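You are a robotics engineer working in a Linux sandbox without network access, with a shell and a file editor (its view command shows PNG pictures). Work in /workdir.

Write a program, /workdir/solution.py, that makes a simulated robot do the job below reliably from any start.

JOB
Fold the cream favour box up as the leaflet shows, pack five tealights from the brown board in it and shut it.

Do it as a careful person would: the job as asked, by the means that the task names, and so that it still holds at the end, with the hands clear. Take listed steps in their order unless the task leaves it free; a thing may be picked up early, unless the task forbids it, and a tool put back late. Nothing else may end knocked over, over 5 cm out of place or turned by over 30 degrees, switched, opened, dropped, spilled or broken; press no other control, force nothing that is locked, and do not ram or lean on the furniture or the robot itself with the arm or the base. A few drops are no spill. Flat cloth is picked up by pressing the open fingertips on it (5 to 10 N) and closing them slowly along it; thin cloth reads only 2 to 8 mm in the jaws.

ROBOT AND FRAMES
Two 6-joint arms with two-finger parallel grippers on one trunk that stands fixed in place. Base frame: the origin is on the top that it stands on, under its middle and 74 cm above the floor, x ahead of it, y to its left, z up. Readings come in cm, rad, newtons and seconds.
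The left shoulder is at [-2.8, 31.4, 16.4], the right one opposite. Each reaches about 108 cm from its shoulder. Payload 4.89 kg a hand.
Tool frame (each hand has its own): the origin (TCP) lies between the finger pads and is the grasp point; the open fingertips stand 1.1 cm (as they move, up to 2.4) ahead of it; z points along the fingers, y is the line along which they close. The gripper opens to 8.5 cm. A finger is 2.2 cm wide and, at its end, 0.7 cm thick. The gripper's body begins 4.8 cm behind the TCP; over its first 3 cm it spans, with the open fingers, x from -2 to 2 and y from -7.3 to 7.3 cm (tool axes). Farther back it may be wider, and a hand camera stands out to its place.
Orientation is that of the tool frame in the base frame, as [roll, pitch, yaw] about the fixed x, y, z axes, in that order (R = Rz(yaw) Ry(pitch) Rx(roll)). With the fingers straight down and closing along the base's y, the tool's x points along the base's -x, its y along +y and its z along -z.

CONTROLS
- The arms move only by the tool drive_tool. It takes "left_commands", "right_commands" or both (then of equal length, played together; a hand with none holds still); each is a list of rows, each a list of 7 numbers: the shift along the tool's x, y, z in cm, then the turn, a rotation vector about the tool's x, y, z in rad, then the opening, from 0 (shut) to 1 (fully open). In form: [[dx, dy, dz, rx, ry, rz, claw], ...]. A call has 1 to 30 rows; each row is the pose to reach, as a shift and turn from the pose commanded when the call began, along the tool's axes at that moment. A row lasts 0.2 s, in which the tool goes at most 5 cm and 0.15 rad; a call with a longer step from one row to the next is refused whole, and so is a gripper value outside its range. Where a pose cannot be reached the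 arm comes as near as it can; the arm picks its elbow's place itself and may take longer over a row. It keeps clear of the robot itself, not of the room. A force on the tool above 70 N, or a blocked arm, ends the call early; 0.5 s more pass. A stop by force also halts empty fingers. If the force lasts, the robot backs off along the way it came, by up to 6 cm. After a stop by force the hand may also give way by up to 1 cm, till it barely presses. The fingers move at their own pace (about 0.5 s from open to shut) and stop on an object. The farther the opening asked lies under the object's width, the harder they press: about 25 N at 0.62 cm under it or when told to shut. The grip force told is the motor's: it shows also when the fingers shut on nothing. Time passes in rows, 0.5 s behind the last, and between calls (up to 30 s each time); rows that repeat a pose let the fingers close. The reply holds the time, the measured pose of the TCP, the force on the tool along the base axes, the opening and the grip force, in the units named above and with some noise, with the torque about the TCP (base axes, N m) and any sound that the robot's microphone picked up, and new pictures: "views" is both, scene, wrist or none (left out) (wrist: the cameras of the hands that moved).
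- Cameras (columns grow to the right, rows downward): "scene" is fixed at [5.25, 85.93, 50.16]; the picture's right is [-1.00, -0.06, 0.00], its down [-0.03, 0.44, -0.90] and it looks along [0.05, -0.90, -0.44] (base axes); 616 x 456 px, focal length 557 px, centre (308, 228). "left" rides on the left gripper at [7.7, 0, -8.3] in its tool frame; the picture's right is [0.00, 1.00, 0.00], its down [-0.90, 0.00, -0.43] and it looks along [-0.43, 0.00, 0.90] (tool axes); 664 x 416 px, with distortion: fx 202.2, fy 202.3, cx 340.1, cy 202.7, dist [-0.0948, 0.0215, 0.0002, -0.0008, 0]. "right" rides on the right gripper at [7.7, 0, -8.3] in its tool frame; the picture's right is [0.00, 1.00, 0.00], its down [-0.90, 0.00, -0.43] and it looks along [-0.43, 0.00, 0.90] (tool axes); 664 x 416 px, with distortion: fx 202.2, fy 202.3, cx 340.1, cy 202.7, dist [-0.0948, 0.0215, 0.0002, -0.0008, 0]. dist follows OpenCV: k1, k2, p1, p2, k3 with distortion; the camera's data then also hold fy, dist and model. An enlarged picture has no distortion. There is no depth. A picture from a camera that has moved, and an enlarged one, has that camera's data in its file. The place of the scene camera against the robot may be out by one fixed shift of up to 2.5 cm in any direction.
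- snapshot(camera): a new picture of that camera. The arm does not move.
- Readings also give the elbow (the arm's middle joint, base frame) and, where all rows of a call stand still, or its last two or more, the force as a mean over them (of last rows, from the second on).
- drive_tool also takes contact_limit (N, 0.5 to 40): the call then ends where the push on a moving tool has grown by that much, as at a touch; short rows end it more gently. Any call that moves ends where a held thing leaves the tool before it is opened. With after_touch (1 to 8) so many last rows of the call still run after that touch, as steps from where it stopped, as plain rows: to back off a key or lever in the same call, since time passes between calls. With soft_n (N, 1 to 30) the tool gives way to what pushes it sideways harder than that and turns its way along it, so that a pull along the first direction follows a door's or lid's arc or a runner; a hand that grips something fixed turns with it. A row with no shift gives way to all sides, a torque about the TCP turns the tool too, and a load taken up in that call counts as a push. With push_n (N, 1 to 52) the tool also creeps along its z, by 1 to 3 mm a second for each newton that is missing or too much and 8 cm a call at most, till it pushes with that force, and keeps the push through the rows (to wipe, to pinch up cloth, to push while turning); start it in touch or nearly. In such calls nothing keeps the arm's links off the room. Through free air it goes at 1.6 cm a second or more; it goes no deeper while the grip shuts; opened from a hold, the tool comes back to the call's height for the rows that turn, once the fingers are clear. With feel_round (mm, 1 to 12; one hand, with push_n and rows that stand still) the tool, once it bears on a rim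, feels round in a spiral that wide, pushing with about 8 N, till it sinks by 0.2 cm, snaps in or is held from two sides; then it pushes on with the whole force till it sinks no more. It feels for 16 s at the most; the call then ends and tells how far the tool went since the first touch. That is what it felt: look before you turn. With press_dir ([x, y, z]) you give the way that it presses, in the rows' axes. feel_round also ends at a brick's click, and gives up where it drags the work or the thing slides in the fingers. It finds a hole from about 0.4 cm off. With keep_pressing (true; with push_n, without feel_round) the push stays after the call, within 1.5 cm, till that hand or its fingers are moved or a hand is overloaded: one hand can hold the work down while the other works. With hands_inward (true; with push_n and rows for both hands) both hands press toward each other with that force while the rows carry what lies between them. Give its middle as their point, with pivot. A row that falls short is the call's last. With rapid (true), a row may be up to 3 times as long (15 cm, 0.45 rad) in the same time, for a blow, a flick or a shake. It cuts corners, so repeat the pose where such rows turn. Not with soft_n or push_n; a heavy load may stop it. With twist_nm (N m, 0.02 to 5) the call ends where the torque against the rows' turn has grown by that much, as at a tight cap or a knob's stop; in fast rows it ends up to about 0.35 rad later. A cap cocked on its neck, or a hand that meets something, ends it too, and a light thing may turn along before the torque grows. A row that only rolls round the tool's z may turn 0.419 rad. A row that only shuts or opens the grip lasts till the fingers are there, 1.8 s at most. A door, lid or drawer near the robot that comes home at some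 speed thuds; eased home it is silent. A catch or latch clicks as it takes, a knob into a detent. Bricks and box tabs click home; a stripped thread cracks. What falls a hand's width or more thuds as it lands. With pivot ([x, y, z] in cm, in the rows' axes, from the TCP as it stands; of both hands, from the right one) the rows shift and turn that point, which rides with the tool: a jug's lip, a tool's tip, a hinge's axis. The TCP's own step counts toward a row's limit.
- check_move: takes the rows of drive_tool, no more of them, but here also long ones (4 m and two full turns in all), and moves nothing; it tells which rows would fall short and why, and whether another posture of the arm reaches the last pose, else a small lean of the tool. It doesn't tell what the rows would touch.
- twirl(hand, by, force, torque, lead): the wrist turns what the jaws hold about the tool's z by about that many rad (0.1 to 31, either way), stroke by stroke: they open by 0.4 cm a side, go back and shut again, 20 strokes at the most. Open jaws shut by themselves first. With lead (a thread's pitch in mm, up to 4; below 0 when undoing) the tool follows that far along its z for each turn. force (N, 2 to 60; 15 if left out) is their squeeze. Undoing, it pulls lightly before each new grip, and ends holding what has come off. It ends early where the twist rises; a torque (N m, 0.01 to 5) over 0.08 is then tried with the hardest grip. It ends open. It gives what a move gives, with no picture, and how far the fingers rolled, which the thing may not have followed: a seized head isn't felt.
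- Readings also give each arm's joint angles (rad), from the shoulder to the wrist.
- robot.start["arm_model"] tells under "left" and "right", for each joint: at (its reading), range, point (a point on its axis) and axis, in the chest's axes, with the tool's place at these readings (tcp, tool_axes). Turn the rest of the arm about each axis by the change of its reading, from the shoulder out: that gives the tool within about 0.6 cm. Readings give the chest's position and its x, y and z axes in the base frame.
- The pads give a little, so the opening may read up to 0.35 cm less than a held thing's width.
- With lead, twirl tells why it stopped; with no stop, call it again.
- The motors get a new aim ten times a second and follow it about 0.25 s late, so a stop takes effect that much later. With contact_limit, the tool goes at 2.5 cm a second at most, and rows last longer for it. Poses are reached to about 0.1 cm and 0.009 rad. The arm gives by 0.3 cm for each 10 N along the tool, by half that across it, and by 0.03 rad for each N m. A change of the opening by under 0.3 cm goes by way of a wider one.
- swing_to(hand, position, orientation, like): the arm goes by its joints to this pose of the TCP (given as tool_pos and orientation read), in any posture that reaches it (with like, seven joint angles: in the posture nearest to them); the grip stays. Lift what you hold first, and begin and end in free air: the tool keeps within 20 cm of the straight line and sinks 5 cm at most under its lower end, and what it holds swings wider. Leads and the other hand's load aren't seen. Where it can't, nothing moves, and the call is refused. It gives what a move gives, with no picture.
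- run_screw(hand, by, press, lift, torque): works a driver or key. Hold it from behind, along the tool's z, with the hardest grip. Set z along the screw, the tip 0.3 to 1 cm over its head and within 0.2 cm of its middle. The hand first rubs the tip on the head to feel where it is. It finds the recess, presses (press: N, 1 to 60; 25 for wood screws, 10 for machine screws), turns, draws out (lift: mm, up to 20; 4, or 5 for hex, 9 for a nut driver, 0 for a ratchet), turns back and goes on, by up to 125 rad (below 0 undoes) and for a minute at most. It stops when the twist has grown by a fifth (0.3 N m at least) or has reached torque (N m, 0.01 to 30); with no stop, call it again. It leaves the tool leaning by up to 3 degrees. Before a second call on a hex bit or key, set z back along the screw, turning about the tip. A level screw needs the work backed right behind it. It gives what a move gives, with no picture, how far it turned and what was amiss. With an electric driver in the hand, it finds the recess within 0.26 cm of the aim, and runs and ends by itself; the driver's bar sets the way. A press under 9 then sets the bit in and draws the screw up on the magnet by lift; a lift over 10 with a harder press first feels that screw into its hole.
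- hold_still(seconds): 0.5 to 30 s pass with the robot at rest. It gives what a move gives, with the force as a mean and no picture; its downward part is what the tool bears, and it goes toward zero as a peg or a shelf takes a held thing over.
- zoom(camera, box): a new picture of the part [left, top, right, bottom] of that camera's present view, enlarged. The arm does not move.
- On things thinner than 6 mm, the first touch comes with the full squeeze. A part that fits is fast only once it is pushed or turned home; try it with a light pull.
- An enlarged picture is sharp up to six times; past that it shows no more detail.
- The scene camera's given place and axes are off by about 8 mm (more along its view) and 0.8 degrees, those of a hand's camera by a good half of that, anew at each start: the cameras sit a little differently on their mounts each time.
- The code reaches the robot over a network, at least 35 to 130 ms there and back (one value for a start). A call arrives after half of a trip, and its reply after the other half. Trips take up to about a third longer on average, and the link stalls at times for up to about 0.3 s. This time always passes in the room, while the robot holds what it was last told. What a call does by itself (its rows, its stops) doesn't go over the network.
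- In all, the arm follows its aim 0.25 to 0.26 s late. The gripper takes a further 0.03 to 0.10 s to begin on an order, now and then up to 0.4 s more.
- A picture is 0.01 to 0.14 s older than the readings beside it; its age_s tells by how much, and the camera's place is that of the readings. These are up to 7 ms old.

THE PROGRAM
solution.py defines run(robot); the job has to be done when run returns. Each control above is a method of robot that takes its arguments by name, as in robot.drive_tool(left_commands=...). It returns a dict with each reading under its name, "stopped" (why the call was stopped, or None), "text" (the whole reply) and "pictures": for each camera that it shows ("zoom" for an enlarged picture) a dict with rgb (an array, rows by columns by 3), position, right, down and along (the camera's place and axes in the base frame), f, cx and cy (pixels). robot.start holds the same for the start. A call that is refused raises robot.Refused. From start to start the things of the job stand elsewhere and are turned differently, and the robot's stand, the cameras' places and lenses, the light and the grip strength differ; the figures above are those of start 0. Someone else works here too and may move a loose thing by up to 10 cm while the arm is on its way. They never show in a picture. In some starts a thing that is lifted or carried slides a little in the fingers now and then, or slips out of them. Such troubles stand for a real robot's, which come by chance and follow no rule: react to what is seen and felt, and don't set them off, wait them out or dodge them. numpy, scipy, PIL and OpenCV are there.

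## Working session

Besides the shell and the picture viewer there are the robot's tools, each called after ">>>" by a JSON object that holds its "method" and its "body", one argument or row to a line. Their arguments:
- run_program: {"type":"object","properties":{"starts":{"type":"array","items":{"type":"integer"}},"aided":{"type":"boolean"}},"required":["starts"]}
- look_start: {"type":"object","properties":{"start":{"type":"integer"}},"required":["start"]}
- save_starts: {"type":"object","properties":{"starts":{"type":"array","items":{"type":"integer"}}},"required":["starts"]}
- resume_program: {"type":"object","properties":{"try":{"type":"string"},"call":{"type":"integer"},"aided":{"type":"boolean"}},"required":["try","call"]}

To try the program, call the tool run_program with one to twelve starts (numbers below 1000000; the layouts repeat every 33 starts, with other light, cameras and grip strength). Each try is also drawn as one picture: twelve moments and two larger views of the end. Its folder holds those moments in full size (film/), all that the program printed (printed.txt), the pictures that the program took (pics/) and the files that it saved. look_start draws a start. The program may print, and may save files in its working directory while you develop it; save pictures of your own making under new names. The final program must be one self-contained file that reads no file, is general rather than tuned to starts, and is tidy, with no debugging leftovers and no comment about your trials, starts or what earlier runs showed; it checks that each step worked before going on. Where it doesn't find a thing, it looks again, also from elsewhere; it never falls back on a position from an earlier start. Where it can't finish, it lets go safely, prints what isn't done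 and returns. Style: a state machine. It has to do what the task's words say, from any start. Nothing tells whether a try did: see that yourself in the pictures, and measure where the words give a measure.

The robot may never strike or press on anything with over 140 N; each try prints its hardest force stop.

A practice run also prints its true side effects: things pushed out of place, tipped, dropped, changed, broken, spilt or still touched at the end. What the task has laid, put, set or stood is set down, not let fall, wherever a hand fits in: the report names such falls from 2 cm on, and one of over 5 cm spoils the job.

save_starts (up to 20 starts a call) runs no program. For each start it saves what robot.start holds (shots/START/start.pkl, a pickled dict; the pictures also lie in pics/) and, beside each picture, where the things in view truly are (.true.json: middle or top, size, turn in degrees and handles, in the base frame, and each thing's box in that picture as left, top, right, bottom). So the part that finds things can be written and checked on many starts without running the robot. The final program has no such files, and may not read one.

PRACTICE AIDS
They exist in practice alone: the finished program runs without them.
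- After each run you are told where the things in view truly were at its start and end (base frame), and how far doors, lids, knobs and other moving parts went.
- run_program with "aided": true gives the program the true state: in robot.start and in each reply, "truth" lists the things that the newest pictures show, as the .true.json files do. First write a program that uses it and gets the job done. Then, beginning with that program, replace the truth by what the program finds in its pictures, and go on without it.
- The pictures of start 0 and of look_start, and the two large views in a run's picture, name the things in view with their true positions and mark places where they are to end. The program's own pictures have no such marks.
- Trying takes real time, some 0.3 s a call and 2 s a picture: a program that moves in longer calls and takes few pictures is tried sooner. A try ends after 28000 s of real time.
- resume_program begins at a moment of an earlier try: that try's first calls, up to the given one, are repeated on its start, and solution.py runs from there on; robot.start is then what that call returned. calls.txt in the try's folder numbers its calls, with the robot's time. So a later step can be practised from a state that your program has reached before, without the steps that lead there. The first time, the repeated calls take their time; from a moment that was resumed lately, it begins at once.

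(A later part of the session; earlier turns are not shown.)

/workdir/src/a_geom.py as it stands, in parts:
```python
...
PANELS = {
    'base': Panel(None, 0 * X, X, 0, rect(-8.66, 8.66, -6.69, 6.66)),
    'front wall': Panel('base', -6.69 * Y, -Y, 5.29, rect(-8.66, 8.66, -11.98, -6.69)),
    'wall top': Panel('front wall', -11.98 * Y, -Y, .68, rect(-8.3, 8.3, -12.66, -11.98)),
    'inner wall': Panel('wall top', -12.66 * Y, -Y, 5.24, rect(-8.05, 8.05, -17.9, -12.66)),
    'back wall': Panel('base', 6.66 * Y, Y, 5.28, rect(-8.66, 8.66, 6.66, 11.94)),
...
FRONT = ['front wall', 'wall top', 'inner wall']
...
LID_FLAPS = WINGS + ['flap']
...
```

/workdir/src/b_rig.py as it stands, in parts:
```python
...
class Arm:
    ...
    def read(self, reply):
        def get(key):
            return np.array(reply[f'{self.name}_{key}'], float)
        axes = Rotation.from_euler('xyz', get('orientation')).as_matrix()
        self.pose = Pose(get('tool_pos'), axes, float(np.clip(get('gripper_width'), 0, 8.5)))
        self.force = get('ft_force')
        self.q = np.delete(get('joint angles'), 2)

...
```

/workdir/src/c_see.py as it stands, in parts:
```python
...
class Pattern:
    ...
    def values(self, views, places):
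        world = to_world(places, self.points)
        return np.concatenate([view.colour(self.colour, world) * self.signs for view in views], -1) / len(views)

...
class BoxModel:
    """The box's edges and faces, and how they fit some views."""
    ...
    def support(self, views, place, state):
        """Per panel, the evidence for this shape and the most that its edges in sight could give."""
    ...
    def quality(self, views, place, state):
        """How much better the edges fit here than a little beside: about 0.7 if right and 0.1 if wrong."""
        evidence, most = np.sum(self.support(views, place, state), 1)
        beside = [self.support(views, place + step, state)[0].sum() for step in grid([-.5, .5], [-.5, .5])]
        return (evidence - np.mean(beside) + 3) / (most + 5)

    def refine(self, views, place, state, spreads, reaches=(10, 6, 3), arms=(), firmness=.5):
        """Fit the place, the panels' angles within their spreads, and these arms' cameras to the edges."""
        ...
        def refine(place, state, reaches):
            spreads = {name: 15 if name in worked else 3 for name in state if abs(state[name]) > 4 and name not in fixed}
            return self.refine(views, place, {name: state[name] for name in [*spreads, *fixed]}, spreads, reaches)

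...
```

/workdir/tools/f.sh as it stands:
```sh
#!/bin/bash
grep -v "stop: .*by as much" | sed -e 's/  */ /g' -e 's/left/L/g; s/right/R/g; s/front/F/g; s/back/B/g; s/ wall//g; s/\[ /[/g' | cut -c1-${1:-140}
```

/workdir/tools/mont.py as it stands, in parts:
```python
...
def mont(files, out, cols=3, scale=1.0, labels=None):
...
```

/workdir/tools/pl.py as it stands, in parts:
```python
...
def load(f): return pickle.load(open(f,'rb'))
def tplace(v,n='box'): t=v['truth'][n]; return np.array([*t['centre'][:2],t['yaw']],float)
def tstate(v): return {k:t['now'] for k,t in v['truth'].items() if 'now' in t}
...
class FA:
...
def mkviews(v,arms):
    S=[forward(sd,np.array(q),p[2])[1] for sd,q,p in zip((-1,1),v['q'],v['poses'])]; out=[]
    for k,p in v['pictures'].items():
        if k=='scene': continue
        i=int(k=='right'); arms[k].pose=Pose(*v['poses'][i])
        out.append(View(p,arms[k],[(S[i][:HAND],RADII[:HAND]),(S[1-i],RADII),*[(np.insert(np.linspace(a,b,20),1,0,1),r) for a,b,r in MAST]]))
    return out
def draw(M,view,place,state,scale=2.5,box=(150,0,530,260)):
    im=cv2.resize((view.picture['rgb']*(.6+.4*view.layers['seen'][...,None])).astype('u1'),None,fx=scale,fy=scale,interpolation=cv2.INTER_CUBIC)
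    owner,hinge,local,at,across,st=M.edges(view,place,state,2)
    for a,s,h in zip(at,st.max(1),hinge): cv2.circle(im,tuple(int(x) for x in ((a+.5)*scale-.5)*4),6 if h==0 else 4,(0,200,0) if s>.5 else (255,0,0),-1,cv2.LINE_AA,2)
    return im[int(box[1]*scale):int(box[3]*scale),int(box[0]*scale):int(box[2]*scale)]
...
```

View /workdir/runs/049_start2/film.png

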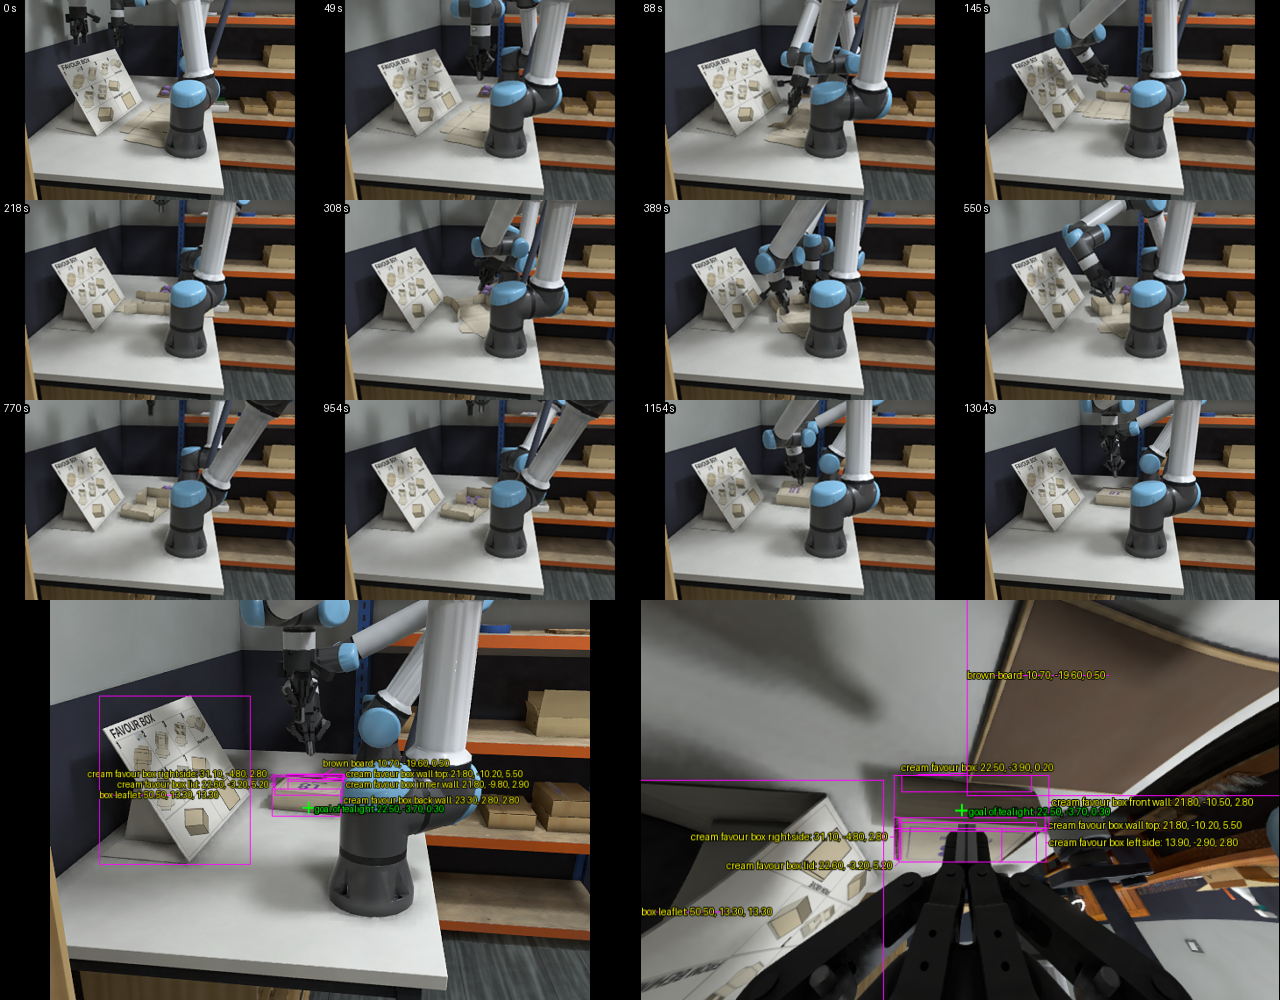

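```bash
cd /workdir; grep -n "fold_front" -A14 runs/049_start1/log.txt | head -60 | tools/f.sh 200; echo; grep "^  \[.*lid\|plan lid" runs/049_start2/log.txt | tools/f.sh 170;  for s in 14 7; do grep "^  \[.*lid\|plan lid" runs/049_start$s/log.txt | tools/f.sh 170; done
```

```text
103:== fold_F [185] t=432.9 cpu=29 real=805
104- plan inner 2.4 1 [-0.4 -5.94 -24.25 3.3 -0.06 4.57 0.25 0.23 -138.99]
105- confirm v24 d=[-0.15 -0.01 -0.13] q=0.78 e=[-0.11 -0.03 -0.14]
107- touch -0.002393607123660546 [0.7 0.1 1.5]
108- confirm v25 d=[-0.01 0.01 -0.16] q=0.69 e=[-0.12 -0.02 -0.3 ]
109- [196] preload f [-1. 1.6 0.5] w 0.02 z 0.6 hf 33.0 
110- [197] preload f [-0.1 0.7 0.1] w 0.02 z 0.63 hf 33.9 
111- [198] preload f [-0.3 0.3 0.4] w 0.02 z 0.61 hf 32.4 
112- [199] preload f [-0.6 0.7 0.1] w 0.02 z 0.61 hf 33.9 
113-TROUBLE the edge is not where it was seen
114-== recover [199] t=452.6 cpu=30 real=841
115-== survey [202] t=458.2 cpu=30 real=850
116- found leaflet [46.44 3.59 -94.01] [0.85 0.92]
117- found board [17.06 -20.83 -96.69] [0.76 0.92]
--
121:== fold_F [213] t=487.0 cpu=42 real=911
122- plan inner 2.3 1 [1.71 -1.86 2.14 2.05 -0.19 4.71 0.23 0.46 -162.19]
123- confirm v27 d=[-0.3 -0.16 -0.15] q=0.72 e=[-0.21 0.01 -0.31]
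125- touch -0.10608837348282552 [1. 0.2 1.1]
126- confirm v28 d=[0.19 0.16 0.33] q=0.59 e=[-0.12 0.17 0.03]
127- [225] crease f [-0.5 -1. 0.5] w 0.0 z 5.52 hf 31.9 
128- [227] relax f [-0.4 -0.5 -0.4] w 0.0 z 6.01 hf 32.0 
129- [228] flat f [-0.1 0.9 -0.1] w 0.0 z 4.51 hf 32.0 
130- [230] relax f [0.2 -0.4 -0.1] w 0.0 z 6.01 hf 31.4 
131- [231] flat f [-0.8 1. 0. ] w 0.0 z 4.46 hf 31.3 
132- [233] trap f [-0.2 -0.5 1. ] w 2.81 z 5.18 hf 31.0 
133- [235] catch f [-0.4 -0.8 -0.2] w 4.22 z 4.4 hf 30.3 
134- [238] low f [0.9 -0.1 0.7] w 2.67 z 1.36 hf 30.5 
135- [240] shut f [0.3 0.2 -0.2] w 0.0 z 1.73 hf 31.8 
--
153:== fold_F [279] t=580.7 cpu=48 real=1114
154- plan inner 2.4 1 [1.43 -4.41 12.02 3.44 -2.36 2.73 -0.49 -0.12 -15.31]
155- confirm v41 d=[-0.02 -0.1 0.06] q=0.60 e=[0.09 0.03 -0.21]
157- touch -0.09606754554456409 [1.3 -0.3 1.5]
158- confirm v42 d=[-0.21 0.06 -0.4 ] q=0.50 e=[-0.13 0.09 -0.61]
159- [291] crease f [-0.2 0.3 0.2] w 0.0 z 5.81 hf 33.4 
160- [293] relax f [0.1 -0.1 0.4] w 0.0 z 6.29 hf 32.8 
161- [294] flat f [-0.2 0.4 -0.1] w 0.0 z 4.8 hf 33.3 
162- [296] relax f [0. -0.7 0. ] w 0.0 z 6.33 hf 33.9 
163- [297] flat f [-0. 0.2 0.7] w 0.0 z 4.77 hf 33.7 
164- [299] trap f [1.4 -0.6 0.4] w 2.84 z 5.55 hf 34.4 
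165- [301] catch f [-0.2 0.9 0.1] w 4.18 z 4.57 hf 33.6 
166- [304] low f [0.3 1.4 -0.2] w 2.65 z 1.69 hf 33.2 
167- [306] shut f [-0.5 -0.1 -0.1] w 0.01 z 1.99 hf 34.3 
--
185:== fold_F [346] t=677.2 cpu=54 real=1302
186- plan inner 2.5 1 [-1.57 -3.89 -16.46 3.11 3.44 1.82 0.05 0.38 -112.81]
187- confirm v55 d=[-0.13 -0.19 0.02] q=0.91 e=[-0.13 -0.13 0.5 ]
189- touch -0.06921915460265216 [0.2 0.2 1.6]
190- confirm v56 d=[0.04 -0.02 0.19] q=0.72 e=[-0.09 -0.15 0.69]
191- [357] crease f [-0.4 0.5 0. ] w 0.0 z 6.24 hf 34.7 
192- [359] relax f [0.2 0.7 -1.1] w 0.0 z 6.77 hf 35.4 
193- [360] flat f [-0.1 0.5 0.3] w 0.0 z 5.17 hf 35.1 
194- [362] relax f [0.3 -0.1 0.7] w 0.0 z 6.78 hf 34.6 
195- [363] flat f [-0.4 0.6 -1.3] w 0.0 z 5.21 hf 35.1 
196- [365] trap f [0.2 -0.8 0.9] w 2.8 z 5.84 hf 33.7 

 plan lid 2.4 -1 [-1.91 -3.37 -6.29 1.79 5. -6.7 0.6 -0.2 125.37]
 [482] lid 44 f [2.2 -0.4 1.6] w 0.0 z 12.27 hf 27.7 lid=44.0 flap=75.9 B=90.5 
 [485] lid free f [1. 0.2 0.1] w 0.0 z 12.26 hf -0.2 
 [486] lid 56 f [0.6 -0.8 0.6] w 0.0 z 10.67 hf 0.0 
 [487] lid bent f [0.1 1.6 -0.9] w 0.0 z 10.69 hf 0.3 lid=57.4 flap=103.5 
 [489] lid guided 62 f [1.7 0.2 0.4] w 0.0 z 9.78 hf 0.0 
 [490] lid guided 68 f [0.2 0.1 0.6] w 0.0 z 8.94 hf -0.1 
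 [491] lid guided 74 f [1.1 -0.3 1. ] w 0.0 z 8.81 hf -0.8 
 [492] lid alone f [0.9 -0.3 1.4] w 0.0 z 8.82 hf 0.1 lid=69.2 flap=97.1 top=84.6 inner=94.6 L B ear=89.6 
 [494] lid 82 f [1.3 1.4 3.2] w 0.0 z 8.81 hf -0.6 
 [495] lid 88 f [0.6 0.8 2.8] w 0.0 z 8.81 hf -0.3 
 [496] lid 91 f [0.5 0.5 2.9] w 0.0 z 8.82 hf 0.8 lid=71.4 flap=94.6 B=87.9 
 plan lid 2.4 -1 [-1.16 -8.54 -8.77 0.07 5. -6.7 0.31 -0.53 100.09]
 [515] lid 44 f [0.5 -0.4 -1.1] w 0.0 z 12.49 hf 28.2 lid=56.9 B=81.1 
 [518] lid free f [-0.5 0.6 0.4] w 0.0 z 12.48 hf 0.1 
 [519] lid 56 f [0.1 0. 0.9] w 0.0 z 10.91 hf 0.0 
 [520] lid bent f [-0. 0.1 0.9] w 0.0 z 10.85 hf 0.2 lid=64.9 flap=92.3 B=83.8 
 [522] lid guided 62 f [-0. 0.2 -0.3] w 0.0 z 9.98 hf 0.2 
 [523] lid guided 68 f [-0.5 0.8 0. ] w 0.0 z 9.05 hf 0.6 
 [524] lid guided 74 f [0.8 -0.1 2.5] w 0.0 z 9.03 hf 0.4 
 [525] lid alone f [0.6 -0.8 2. ] w 0.0 z 9.03 hf 0.5 lid=73.5 B=86.1 
 [527] lid 82 f [-0.3 0.3 3. ] w 0.0 z 9.04 hf -0.1 
 [528] lid 88 f [1.1 0.3 4.4] w 0.0 z 9.02 hf 0.6 
 [529] lid 91 f [-0.1 0.2 5.6] w 0.0 z 9.02 hf -0.2 
 plan lid 2.4 -1 [-0.69 -9.53 24.72 1.65 4.13 -6.7 0.27 -0.51 92.25]
 [547] lid 44 f [-1. -0.4 0.2] w 0.0 z 12.62 hf 28.3 lid=57.7 B=80.5 
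 [550] lid free f [1. 0.7 0.2] w 0.0 z 12.61 hf 0.6 
 [551] lid 56 f [0.1 0.3 1.3] w 0.0 z 11.03 hf -0.8 
 [552] lid bent f [0.6 0.4 0.1] w 0.0 z 11.05 hf -1.0 lid=64.5 flap=90.5 L wing=90.7 B=83.7 
 [554] lid guided 62 f [0.5 0.8 1. ] w 0.0 z 10.12 hf -0.1 
 [555] lid guided 68 f [0.1 -0.2 0.3] w 0.0 z 9.24 hf 1.1 
 [556] lid guided 74 f [1. 1.3 2.9] w 0.0 z 9.14 hf 0.6 
 [557] lid alone f [1.7 1.1 3.5] w 0.0 z 9.14 hf -0.3 lid=73.5 flap=92.8 B=86.1 
 [559] lid 82 f [-1.4 -0.1 4.2] w 0.0 z 9.14 hf -0.4 
 [560] lid 88 f [1.2 1. 4.6] w 0.0 z 9.11 hf -0.2 
 [561] lid 91 f [0.7 0.4 4.3] w 0.0 z 9.11 hf 0.7 top=87.0 inner=92.2 
 plan lid 2.4 -1 [-0.77 -7.66 5.54 1.94 4.03 -6.7 0.25 -0.51 105.79]
 [579] lid 44 f [-0.4 0.7 -0.1] w 0.0 z 12.33 hf 28.8 lid=57.6 R wing=95.0 B=80.4 
 [582] lid free f [0. -0.2 -0.1] w 0.0 z 12.32 hf -0.2 
 [583] lid 56 f [0.2 -0.5 0.4] w 0.0 z 11.58 hf -1.1 
 [584] lid bent f [0.5 0.1 0.4] w 0.0 z 11.57 hf 0.0 lid=59.8 flap=98.6 R wing=93.0 B=82.3 
 [586] lid guided 62 f [-0.2 -0.9 1.6] w 0.0 z 9.86 hf 0.1 
 [587] lid guided 68 f [-0.4 0.7 1. ] w 0.0 z 8.92 hf 0.1 
 [588] lid guided 74 f [0.6 -1.1 0.3] w 0.0 z 7.92 hf -0.2 
 [589] lid alone f [0.4 -0.6 1.4] w 0.0 z 7.92 hf -1.0 lid=78.4 flap=94.8 B=86.7 
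 [591] lid 82 f [-0.6 0.3 0.6] w 0.0 z 7.47 hf 0.3 
 [592] lid 88 f [-0.5 -0.2 2.3] w 0.0 z 5.63 hf 0.8 
 [593] lid 91 f [0.1 0.9 8.2] w 0.0 z 5.41 hf 0.0 lid=94.0 flap=86.0 B=89.1 R wing=88.1 
 plan lid -2.3 -1 
 plan lid 2.3 -1 [-0.49 -5.74 -2.25 1.57 -2.99 -6.7 0.11 -0.6 76.38]
 [478] lid 44 f [0.9 0.2 -0.3] w 0.0 z 12.36 hf 28.1 lid=43.9 flap=74.6 
 [481] lid free f [0.7 0.9 1.6] w 0.0 z 12.36 hf -0.8 
 [482] lid 56 f [0.9 0.4 1.1] w 0.0 z 10.66 hf 0.0 
 [483] lid bent f [1.7 0.4 0.2] w 0.0 z 10.72 hf -0.2 flap=105.3 lid=56.4 
 [485] lid guided 62 f [0.9 -0.7 1.9] w 0.0 z 9.8 hf -0.5 
 [486] lid guided 68 f [0.6 -0.1 0.7] w 0.0 z 8.88 hf -1.0 
 [487] lid guided 74 f [1.5 -0.4 3. ] w 0.0 z 7.92 hf -0.7 
 [488] lid alone f [0.8 -0.6 1.1] w 0.0 z 7.88 hf -0.3 lid=74.6 flap=99.4 B=90.5 
 [490] lid 82 f [0.9 -0.3 4. ] w 0.0 z 7.52 hf 0.5 
 [491] lid 88 f [0. -0.6 0.5] w 0.0 z 7.35 hf 0.2 
 [492] lid 91 f [0.4 0.3 1.6] w 0.0 z 5.48 hf 0.6 lid=92.9 flap=87.3 
 plan lid 2.2 -1 [-1.97 -2. 22.99 1.74 -0.57 -6.7 -0.28 -0.56 85.42]
 [466] lid 44 f [0.6 0.5 0.6] w 0.01 z 12.21 hf 29.1 lid=44.2 
 [469] lid free f [0.3 -0.1 -0.7] w 0.01 z 12.19 hf 0.1 
 [470] lid 56 f [0.3 -0.1 0.2] w 0.01 z 10.63 hf -0.6 
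 [471] lid bent f [2. -0. 0.9] w 0.01 z 10.67 hf 0.1 flap=109.1 lid=56.1 
 [473] lid guided 62 f [1.9 -1.2 0.8] w 0.01 z 9.83 hf -0.8 
 [474] lid guided 68 f [0.6 0.8 2.6] w 0.01 z 8.97 hf -1.2 
 [475] lid guided 74 f [2.5 1.7 3.9] w 0.01 z 8.01 hf -1.4 
 [476] lid alone f [1.1 1.9 1.8] w 0.01 z 7.95 hf 0.2 lid=76.8 flap=97.4 B=88.9 L B ear=89.6 
 [478] lid 82 f [0.6 -0.1 1.4] w 0.01 z 7.52 hf -0.1 
 [479] lid 88 f [-0.6 -0. 3.6] w 0.01 z 5.6 hf -0.2 
 [480] lid 91 f [-0.5 0.2 3.8] w 0.01 z 5.62 hf -0.6 lid=94.9 flap=84.9 inner=85.2 
```

```bash
cd /workdir; for s in 2 14 7; do echo "#### $s"; grep "TROUBLE\|!!\|BADPOSE\|END\|shift" runs/049_start$s/log.txt | grep -v "top=90/8.!! inner=90/9.!!$" | tools/f.sh 170 | head -30; done; ls -la --time-style=full-iso runs/049_start*/log.txt runs/049_start*/film.png runs/049_start*/v001.pkl; cat tmp/c1.py
```

```text
#### 2
 shift R 14 [16.51 24.6 165.46] -> [22.51 5.1 87.46]
TROUBLE the leaflet has moved
 shift R 14 [22.39 4.83 88.38] -> [22.39 7.83 28.38]
[245] t=541.1 cpu=46 real=1063 v36 R [22.34 7.64 27.41] e=[-0.26 -0.06 0.41] q=0.62 F=91/90 top=72/81!! inner=107/98!!
[267] t=595.8 cpu=52 real=1174 v39 L [22.43 7.67 26.82] e=[-0.17 -0.03 -0.18] q=0.64 top=90/81!! inner=90/98!! B=0/-0 lid=0 L wing=93
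[291] t=655.1 cpu=58 real=1280 v42 R [22.35 7.81 26.74] e=[-0.15 0.11 -0.26] q=0.66 top=90/81!! inner=90/98!! B=0/-0 lid=0/0 R wing=97
 shift L 8 [22.35 7.81 26.74] -> [22.35 -2.69 -15.26]
[302] t=689.1 cpu=60 real=1327 v44 L [22.3 -3.01 -15.39] e=[0.2 -0.01 -0.39] q=0.92 top=90/81!! inner=90/98!!
[326] t=749.4 cpu=63 real=1424 v47 L [22.18 -3.07 -15.8 ] e=[0.18 -0.07 0.2 ] q=1.03 top=90/81!! inner=90/98!! B=0/-0 lid=0 flap=75
TROUBLE a tealight has moved
[344] t=791.4 cpu=68 real=1481 v48 L [22.2 -3.07 -15.78] e=[0.2 -0.07 0.22] q=1.03 top=90/81!! inner=90/98!!
[363] t=820.7 cpu=69 real=1525 v50 L [21.95 -3.03 -15.64] e=[-0.05 -0.03 0.36] q=0.94 top=90/81!! inner=90/98!!
[380] t=846.1 cpu=70 real=1567 v52 L [21.91 -3.06 -15.69] e=[-0.09 -0.06 0.31] q=0.93 top=90/81!! inner=90/98!!
[398] t=872.9 cpu=71 real=1614 v54 L [21.91 -3.05 -15.67] e=[-0.09 -0.05 0.33] q=0.94 top=90/81!! inner=90/98!!
[416] t=898.5 cpu=71 real=1656 v56 L [22.19 -3.08 -15.74] e=[0.19 -0.08 0.26] q=1.00 top=90/81!! inner=90/98!!
[433] t=924.2 cpu=72 real=1700 v58 L [22.19 -3.1 -15.78] e=[0.19 -0.1 0.22] q=1.01 top=90/81!! inner=90/98!!
TROUBLE the box has moved
[449] t=965.7 cpu=78 real=1762 v60 L [22.2 -3.1 -15.75] e=[0.2 -0.1 0.25] q=1.01 top=90/81!! inner=90/98!!
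[470] t=1008.1 cpu=80 real=1855 v63 L [22.12 -2.95 -15.74] e=[-0.08 0.05 0.26] q=0.93 top=90/81!! inner=90/98!! B=27/27
[599] t=1303.6 cpu=98 real=2538 v91 L [22.57 -3.79 -6.65] e=[0.07 0.11 -0.65] q=1.27 B=88 lid=88/94 flap=59/86!! R wing=96/88!!
END [] [599] t=1303.6 cpu=98 real=2538 {'L side': 1, 'R side': 1, 'troubles': 3, 'L F ear': 1, 'R F ear': 1, 'L B ear': 1, 'R B ear': 1, 'inner': 1, 'L wing': 1, 'R wing'
#### 14
 shift L 15 [18.12 -19.27 -3.33] -> [21.12 -5.77 -87.33]
 shift R 10 [21.66 -5.75 -87.87] -> [21.66 -8.75 -141.87]
[233] t=553.0 cpu=55 real=1059 v34 L [22.06 -8.65 -141.51] e=[0.16 -0.15 -0.51] q=0.59 F=90/90 top=90/82!! inner=90/98
[257] t=617.3 cpu=63 real=1189 v37 R [21.4 -9.06 -139.99] e=[0. -0.26 0.01] q=0.64 top=90/82!! B=0/-0 lid=0 R wing=78
[277] t=674.4 cpu=68 real=1282 v40 R [21.4 -9.05 -140.01] e=[0. -0.25 -0.01] q=0.63 top=90/82!! B=0/-0 lid=0 R wing=95
 shift R 8 [21.4 -9.05 -140.01] -> [21.4 1.45 -182.01]
[286] t=699.4 cpu=71 real=1322 v42 R [21.44 1.54 -181.82] e=[-0.06 -0.16 0.18] q=0.86 top=90/82!!
[310] t=755.1 cpu=75 real=1416 v45 R [21.4 1.53 -181.72] e=[-0. -0.17 0.28] q=0.96 top=90/82!! B=0/-0 lid=0 flap=76
 shift L 26 [21.4 1.53 -181.72] -> [21.4 -16.47 -31.72]
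[322] t=795.2 cpu=79 real=1478 v47 L [21.46 -16.64 -31.78] e=[0.06 -0.04 0.22] q=0.71 top=90/82!!
[345] t=847.3 cpu=82 real=1565 v50 L [21.42 -16.67 -31.9 ] e=[0.12 -0.07 0.1 ] q=0.71 top=90/82!! B=0/-0 lid=0 L wing=95
[362] t=875.6 cpu=83 real=1608 v52 L [21.37 -16.55 -32.01] e=[0.07 0.05 -0.01] q=0.71 top=90/82!!
[381] t=911.5 cpu=84 real=1661 v54 L [21.39 -16.69 -31.95] e=[0.09 -0.09 0.05] q=0.71 top=90/82!!
[398] t=938.9 cpu=84 real=1706 v56 L [21.34 -16.65 -31.9 ] e=[0.04 -0.05 0.1 ] q=0.67 top=90/82!!
[415] t=964.2 cpu=86 real=1749 v58 L [21.34 -16.67 -31.92] e=[0.04 -0.07 0.08] q=0.66 top=90/82!!
[434] t=999.9 cpu=87 real=1802 v60 R [21.26 -16.71 -31.83] e=[-0.04 -0.11 0.17] q=0.63 top=90/82!!
 shift L 8 [21.61 -16.73 -32.25] -> [21.61 -6.23 -74.25]
END [] [498] t=1152.0 cpu=101 real=2133 {'L side': 1, 'R side': 1, 'R F ear': 1, 'L B ear': 1, 'R B ear': 1, 'L F ear': 1, 'inner': 1, 'R wing': 2, 'flap': 1, 'L wing': 1
#### 7
 shift R 5 [11.5 26.14 -159.7 ] -> [17.5 27.64 -159.7 ]
 shift R 19 [16.3 27.28 -160.79] -> [17.8 9.28 -268.79]
 shift R 18 [17.09 8.79 -269.4 ] -> [24.59 16.29 -347.4 ]
 shift L 7 [24.63 16.28 -347.69] -> [18.63 17.78 -311.69]
[254] t=576.3 cpu=47 real=1169 v38 R [18.51 17.49 -311.25] e=[-0.09 -0.01 -0.25] q=0.55 F=89/90 top=23/88!! inner=145/91!!
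 shift R 9 [18.51 17.49 -311.25] -> [23.01 5.49 -359.25]
 shift L 10 [23.01 5.47 -359.66] -> [26.01 8.47 -305.66]
[454] t=985.5 cpu=73 real=1908 v64 R [26.1 8.67 -305.62] e=[-0.2 0.07 -0.62] q=0.66 B=20/26 lid=8/-1!!
[487] t=1065.7 cpu=78 real=2092 v71 L [27.58 7.74 -304.29] e=[1.08 -0.76 -0.29] BADPOSE q=0.39 B=73/88!! lid=110/95!! flap=67/84!! R wing=58/88!!
END [] [487] t=1065.7 cpu=79 real=2092 {'L side': 1, 'R side': 1, 'L F ear': 1, 'R F ear': 1, 'R B ear': 1, 'L B ear': 1, 'inner': 1, 'L wing': 1, 'flap': 1, 'R wing': 1,
-rw-r--r-- 1 agent agent 1469445 1970-01-01 00:00:00.000000000 +0000 runs/049_start1/film.png
-rw-r--r-- 1 agent agent   14462 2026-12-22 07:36:12.100879618 +0000 runs/049_start1/log.txt
-rw-r--r-- 1 agent agent  834481 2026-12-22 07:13:28.595089570 +0000 runs/049_start1/v001.pkl
-rw-r--r-- 1 agent agent 1594274 1970-01-01 00:00:00.000000000 +0000 runs/049_start14/film.png
-rw-r--r-- 1 agent agent   21941 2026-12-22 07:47:22.308902716 +0000 runs/049_start14/log.txt
-rw-r--r-- 1 agent agent  834705 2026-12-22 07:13:35.853100210 +0000 runs/049_start14/v001.pkl
-rw-r--r-- 1 agent agent 1365421 1970-01-01 00:00:00.000000000 +0000 runs/049_start2/film.png
-rw-r--r-- 1 agent agent   29125 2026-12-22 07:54:06.208916636 +0000 runs/049_start2/log.txt
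-rw-r--r-- 1 agent agent  834605 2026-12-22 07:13:26.439033075 +0000 runs/049_start2/v001.pkl
-rw-r--r-- 1 agent agent 1513421 1970-01-01 00:00:00.000000000 +0000 runs/049_start7/film.png
-rw-r--r-- 1 agent agent   20683 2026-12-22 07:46:40.952901291 +0000 runs/049_start7/log.txt
-rw-r--r-- 1 agent agent  834481 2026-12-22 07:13:37.693597414 +0000 runs/049_start7/v001.pkl
exec(open('/workdir/tools/pl.py').read())
ims=[]
for d in sys.argv[1:]:
    for f in sorted(glob.glob(d+'/v*.pkl')):
        v=load(f); ims+=[p['rgb'] for p in v['pictures'].values()]
mont(ims,'tmp/m1.png',3,.75)
```

```bash
cd /workdir; cat tools/pl.py; grep "^\[" runs/049_start1/log.txt | tail -6 | tools/f.sh
```

```text
"""helpers for perception work"""
import sys,pickle,glob,os,re,time
os.environ['OMP_NUM_THREADS']='1'
sys.path.insert(0,'/workdir/tools')
from mont import mont
exec(open('/workdir/src/a_geom.py').read())
np.set_printoptions(precision=2,suppress=True,linewidth=200)
LAY=pickle.load(open('/workdir/tmp/layouts.pkl','rb'))
def layout(n):
    l=LAY[n%33]; return [np.array([*l[k][0][:2],l[k][1]],float) for k in('box','board','lf')]
def load(f): return pickle.load(open(f,'rb'))
def tplace(v,n='box'): t=v['truth'][n]; return np.array([*t['centre'][:2],t['yaw']],float)
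def tstate(v): return {k:t['now'] for k,t in v['truth'].items() if 'now' in t}
exec(open('/workdir/src/c_see.py').read())
class FA:
    def __init__(s,name): s.name=name; s.side=1 if name=='right' else -1; s.white=None; s.camera_error=np.zeros(6); s.pose=Pose(0,0,0.)
def mkviews(v,arms):
    S=[forward(sd,np.array(q),p[2])[1] for sd,q,p in zip((-1,1),v['q'],v['poses'])]; out=[]
    for k,p in v['pictures'].items():
        if k=='scene': continue
        i=int(k=='right'); arms[k].pose=Pose(*v['poses'][i])
        out.append(View(p,arms[k],[(S[i][:HAND],RADII[:HAND]),(S[1-i],RADII),*[(np.insert(np.linspace(a,b,20),1,0,1),r) for a,b,r in MAST]]))
    return out
def draw(M,view,place,state,scale=2.5,box=(150,0,530,260)):
    im=cv2.resize((view.picture['rgb']*(.6+.4*view.layers['seen'][...,None])).astype('u1'),None,fx=scale,fy=scale,interpolation=cv2.INTER_CUBIC)
    owner,hinge,local,at,across,st=M.edges(view,place,state,2)
    for a,s,h in zip(at,st.max(1),hinge): cv2.circle(im,tuple(int(x) for x in ((a+.5)*scale-.5)*4),6 if h==0 else 4,(0,200,0) if s>.5 else (255,0,0),-1,cv2.LINE_AA,2)
    return im[int(box[1]*scale):int(box[3]*scale),int(box[0]*scale):int(box[2]*scale)]
def calarms(d):
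    arms={k:FA(k) for k in('left','right')}
    for k,a in arms.items(): a.camera_error,a.white=load('/workdir/tmp/camcal.pkl')[d][k]
    return arms
[163] t=383.9 cpu=27 real=711 v20 R [22.17 6.92 -1.66] e=[0.07 0.12 0.34] q=0.71 R side=88/89 R F ear=86/86
[185] t=432.9 cpu=29 real=805 v23 L [22.24 6.68 -2.01] e=[0.04 -0.02 -0.01] q=0.75 R side=89/89 R B ear=88/88
[213] t=487.0 cpu=42 real=911 v26 R [22.29 6.87 -2.16] e=[0.09 0.17 -0.16] q=0.75 F=51/-0!! top=46 inner=127
[279] t=580.7 cpu=48 real=1114 v40 R [22.41 6.93 -2.28] e=[0.11 0.13 -0.28] q=0.82 F=40/0!! top=54 inner=61
[346] t=677.2 cpu=54 real=1302 v54 R [22.31 6.85 -2.53] e=[0.01 0.05 0.47] q=0.83 F=45/0!! top=51/-0!! inner=56
[411] t=764.3 cpu=58 real=1466 v68 R [22.35 6.86 -2.49] e=[0.05 0.06 0.51] q=0.81 F=62/0!! top=53/-0!! inner=23
```

```bash
cd /workdir; cat > tmp/p1.py <<'EOF'
exec(open('/workdir/tools/pl.py').read())
M=BoxModel(); ims=[]
for f in sys.argv[1:]:
    v=load(f'runs/{f}.pkl'); arms={k:FA(k) for k in('left','right')}
    for k,a in arms.items(): a.camera_error,a.white=v['cams'][k]
    views=mkviews(v,arms); place,state=v['fit']; ts={k:a for k,a in tstate(v).items() if k in PANELS}; tp=tplace(v)
    tp,ts2=M.refine(views,tp,ts,{},(6,3))
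    for p,s in((place,state),(tp,ts)):
        e,m=M.support(views,p,s); print(f,round(e.sum(),1),round(m.sum(),1),round(M.quality(views,p,s),2),{n:(round(a,1),round(b,1)) for n,a,b in zip(PANELS,e,m) if n in FRONT+['base','back wall','lid']})
        ims.append(draw(M,views[0],p,s,1.8))
mont(ims,'tmp/m1.png',2,1)
EOF
python3 tmp/p1.py 049_start1/v026 049_start1/v040 049_start7/v071
```

```text
049_start1/v026 38.7 103.6 0.75 {'base': (np.float64(0.6), np.float64(3.8)), 'front wall': (np.float64(0.1), np.float64(4.1)), 'wall top': (np.float64(-0.1), np.float64(1.9)), 'inner wall': (np.float64(0.8), np.float64(12.8)), 'back wall': (np.float64(0.1), np.float64(7.2)), 'lid': (np.float64(-3.0), np.float64(6.5))}
049_start1/v026 36.0 111.6 0.75 {'base': (np.float64(0.7), np.float64(4.6)), 'front wall': (np.float64(0.6), np.float64(6.8)), 'wall top': (np.float64(-1.6), np.float64(3.8)), 'inner wall': (np.float64(-2.1), np.float64(13.8)), 'back wall': (np.float64(0.1), np.float64(7.4)), 'lid': (np.float64(-3.0), np.float64(6.5))}
049_start1/v040 38.8 103.2 0.82 {'base': (np.float64(1.1), np.float64(4.9)), 'front wall': (np.float64(0.6), np.float64(3.0)), 'wall top': (np.float64(0.0), np.float64(0.0)), 'inner wall': (np.float64(2.5), np.float64(13.8)), 'back wall': (np.float64(-0.9), np.float64(7.8)), 'lid': (np.float64(-3.1), np.float64(6.5))}
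049_start1/v040 31.1 113.4 0.74 {'base': (np.float64(0.7), np.float64(4.8)), 'front wall': (np.float64(-1.6), np.float64(6.9)), 'wall top': (np.float64(-1.5), np.float64(3.8)), 'inner wall': (np.float64(-2.5), np.float64(13.8)), 'back wall': (np.float64(-0.8), np.float64(7.9)), 'lid': (np.float64(-3.1), np.float64(6.5))}
049_start7/v071 22.0 61.9 0.39 {'base': (np.float64(-2.8), np.float64(0.2)), 'front wall': (np.float64(-3.0), np.float64(1.0)), 'wall top': (np.float64(0.1), np.float64(3.8)), 'inner wall': (np.float64(5.6), np.float64(13.8)), 'back wall': (np.float64(1.1), np.float64(3.9)), 'lid': (np.float64(2.6), np.float64(6.5))}
049_start7/v071 17.8 27.9 0.7 {'base': (np.float64(-1.5), np.float64(0.0)), 'front wall': (np.float64(1.0), np.float64(1.0)), 'wall top': (np.float64(3.8), np.float64(3.8)), 'inner wall': (np.float64(1.7), np.float64(3.8)), 'back wall': (np.float64(0.5), np.float64(0.5)), 'lid': (np.float64(0.8), np.float64(6.5))}
```

View /workdir/tmp/m1.png

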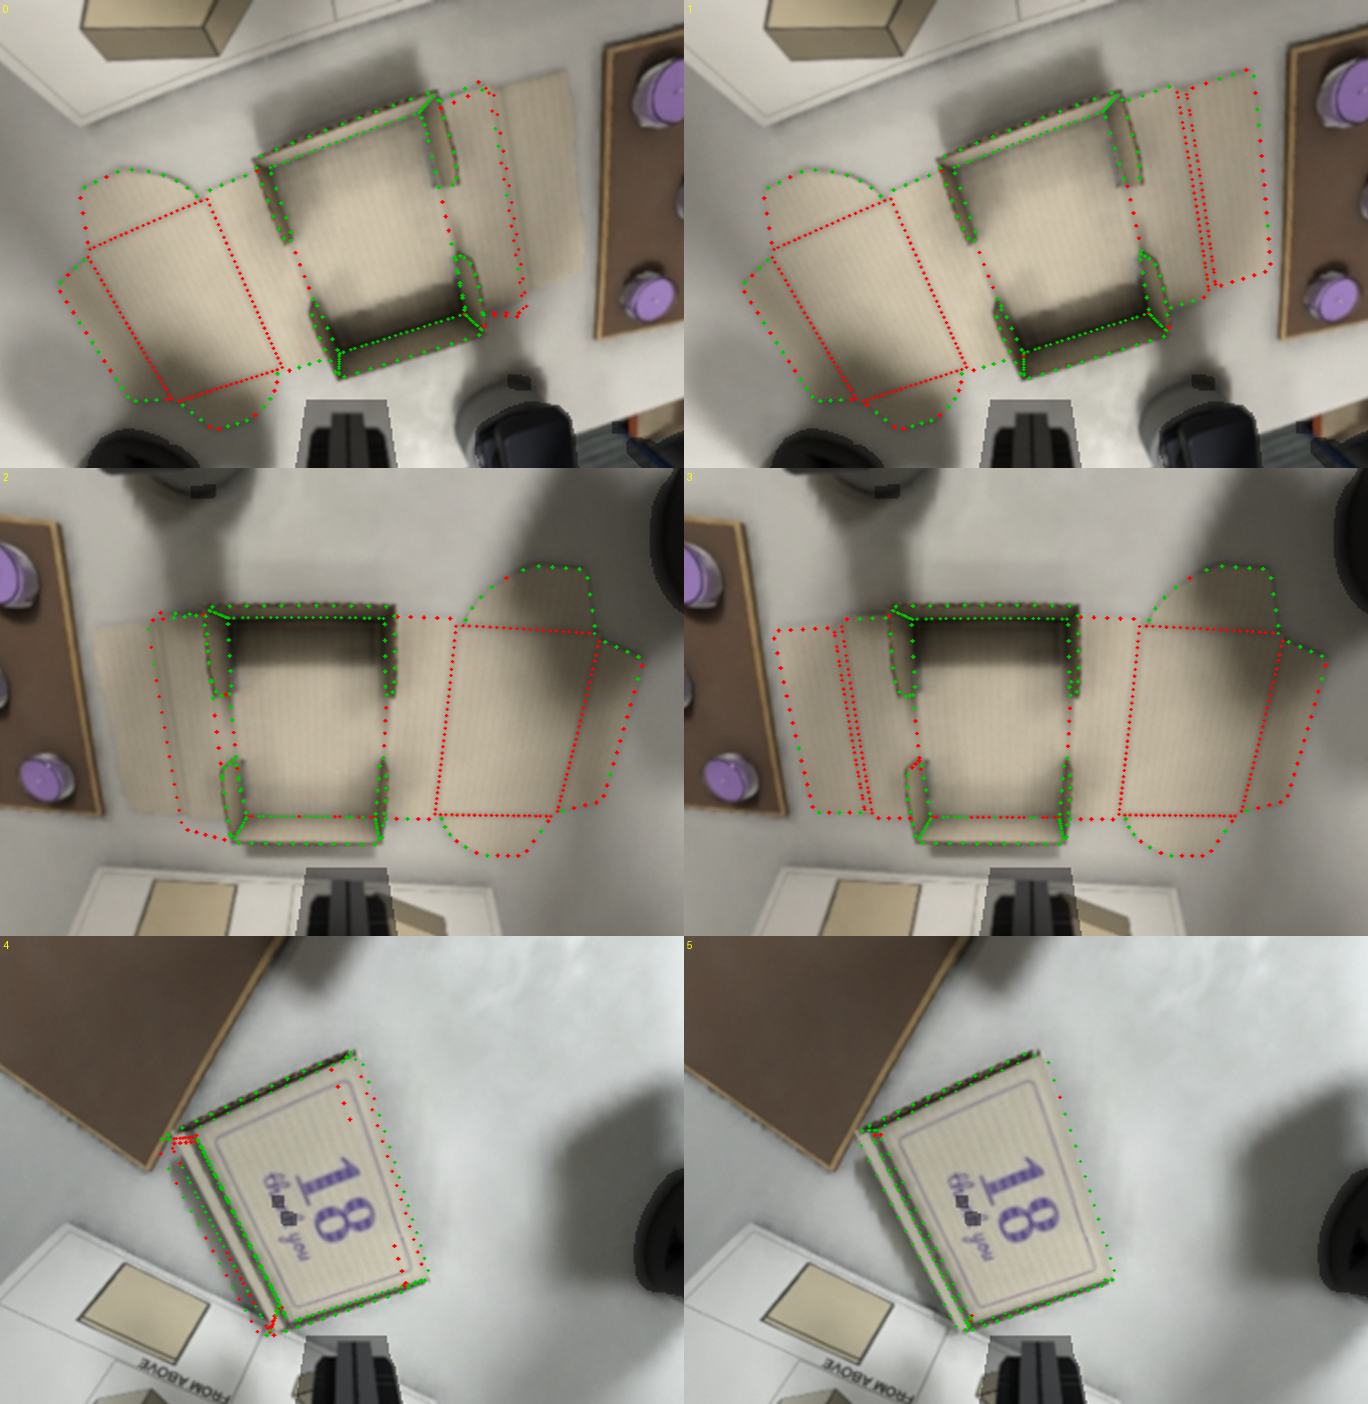

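```bash
cd /workdir; grep -n "" runs/049_start2/log.txt | sed -n '/plan lid/,/== settle/p' | head -32 | cut -c1-260; python3 - <<'EOF'
exec(open('/workdir/tools/pl.py').read())
ims=[]
for k in (66,67,68,69,73,74):
    v=load(f'runs/049_start2/v{k:03d}.pkl'); print(k,v['tag'],{a:b for a,b in tstate(v).items() if a in LID_FLAPS+['lid','back wall']}); ims+=[p['rgb'] for p in v['pictures'].values()]
mont(ims,'tmp/m1.png',2,1)
EOF
```

```text
305: plan lid 2.4 -1 [ -1.91  -3.37  -6.29   1.79   5.    -6.7    0.6   -0.2  125.37]
306:  confirm v64 d=[ 0.06 -0.22  0.11] q=0.73 e=[-0.02 -0.17  0.37]
307:   stop: stopped in row 2 (right hand): the force on the tool changed by as much as was asked; the commanded pose now lies on the row's line, as far along as the tool got |  [ 0.3  -0.04  2.36  1.95  1.14 -1.77]
308: touch -0.25065646561390564 [ 0.7 -0.6  2.9]
309:  confirm v65 d=[0.02 0.13 0.24] q=0.75 e=[ 0.   -0.04  0.62]
310:  [482] lid 44 f [ 2.2 -0.4  1.6] w 0.0 z 12.27 hf 27.7 lid=44.0 flap=75.9 back wall=90.5 
311:  [485] lid free f [1.  0.2 0.1] w 0.0 z 12.26 hf -0.2  
312:  [486] lid 56 f [ 0.6 -0.8  0.6] w 0.0 z 10.67 hf 0.0  
313:  [487] lid bent f [ 0.1  1.6 -0.9] w 0.0 z 10.69 hf 0.3 lid=57.4 flap=103.5 
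314:  [489] lid guided 62 f [1.7 0.2 0.4] w 0.0 z 9.78 hf 0.0  
315:  [490] lid guided 68 f [0.2 0.1 0.6] w 0.0 z 8.94 hf -0.1  
316:   stop: stopped in row 1 (left hand): the force on the tool changed by as much as was asked; the commanded pose now lies on the row's line, as far along as the tool got |  [ 0.81  0.02  2.26  2.36  1.24 -1.04] [ 0.3  -0.05  2.34  1.91  1.14 -1.78]
317:  [491] lid guided 74 f [ 1.1 -0.3  1. ] w 0.0 z 8.81 hf -0.8  
318:  [492] lid alone f [ 0.9 -0.3  1.4] w 0.0 z 8.82 hf 0.1 lid=69.2 flap=97.1 wall top=84.6 inner wall=94.6 left back ear=89.6 
319:   stop: stopped in row 1 (left hand): the force on the tool changed by as much as was asked; the commanded pose now lies on the row's line, as far along as the tool got |  [ 0.81  0.02  2.26  2.36  1.24 -1.04]
320:  [494] lid 82 f [1.3 1.4 3.2] w 0.0 z 8.81 hf -0.6  
321:   stop: stopped in row 1 (left hand): the force on the tool changed by as much as was asked; the commanded pose now lies on the row's line, as far along as the tool got |  [ 0.81  0.02  2.27  2.36  1.24 -1.04]
322:  [495] lid 88 f [0.6 0.8 2.8] w 0.0 z 8.81 hf -0.3  
323:   stop: stopped in row 1 (left hand): the force on the tool changed by as much as was asked; the commanded pose now lies on the row's line, as far along as the tool got |  [ 0.81  0.02  2.26  2.36  1.24 -1.04]
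324:  [496] lid 91 f [0.5 0.5 2.9] w 0.0 z 8.82 hf 0.8 lid=71.4 flap=94.6 back wall=87.9 
325:== settle [499] t=1057.4 cpu=81 real=1982
331: plan lid 2.4 -1 [ -1.16  -8.54  -8.77   0.07   5.    -6.7    0.31  -0.53 100.09]
332:  confirm v71 d=[-0.19 -0.21  0.13] q=0.73 e=[-0.06 -0.25 -0.1 ]
333:   stop: stopped in row 2 (right hand): the force on the tool changed by as much as was asked; the commanded pose now lies on the row's line, as far along as the tool got |  [ 0.21 -0.22  2.6   2.29  1.02 -1.42]
334: touch -0.1852118169163013 [ 0.  -0.4  1.7]
335:  confirm v72 d=[0.02 0.08 0.29] q=0.86 e=[-0.14 -0.17  0.18]
336:  [515] lid 44 f [ 0.5 -0.4 -1.1] w 0.0 z 12.49 hf 28.2 lid=56.9 back wall=81.1 
337:  [518] lid free f [-0.5  0.6  0.4] w 0.0 z 12.48 hf 0.1  
338:  [519] lid 56 f [0.1 0.  0.9] w 0.0 z 10.91 hf 0.0  
339:  [520] lid bent f [-0.   0.1  0.9] w 0.0 z 10.85 hf 0.2 lid=64.9 flap=92.3 back wall=83.8 
340:  [522] lid guided 62 f [-0.   0.2 -0.3] w 0.0 z 9.98 hf 0.2  
341:  [523] lid guided 68 f [-0.5  0.8  0. ] w 0.0 z 9.05 hf 0.6  
66 lid 44 {'back wall': 90.5, 'lid': 44.0, 'left wing': 92.4, 'right wing': 97.0, 'flap': 75.9}
67 lid bent {'back wall': 89.2, 'lid': 57.4, 'left wing': 92.4, 'right wing': 97.0, 'flap': 103.5}
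68 lid alone {'back wall': 90.0, 'lid': 69.2, 'left wing': 92.4, 'right wing': 97.0, 'flap': 97.1}
69 lid 91 {'back wall': 87.9, 'lid': 71.4, 'left wing': 92.4, 'right wing': 97.0, 'flap': 94.6}
73 lid 44 {'back wall': 81.1, 'lid': 56.9, 'left wing': 92.3, 'right wing': 96.9, 'flap': 76.1}
74 lid bent {'back wall': 83.8, 'lid': 64.9, 'left wing': 92.1, 'right wing': 96.9, 'flap': 92.3}
```

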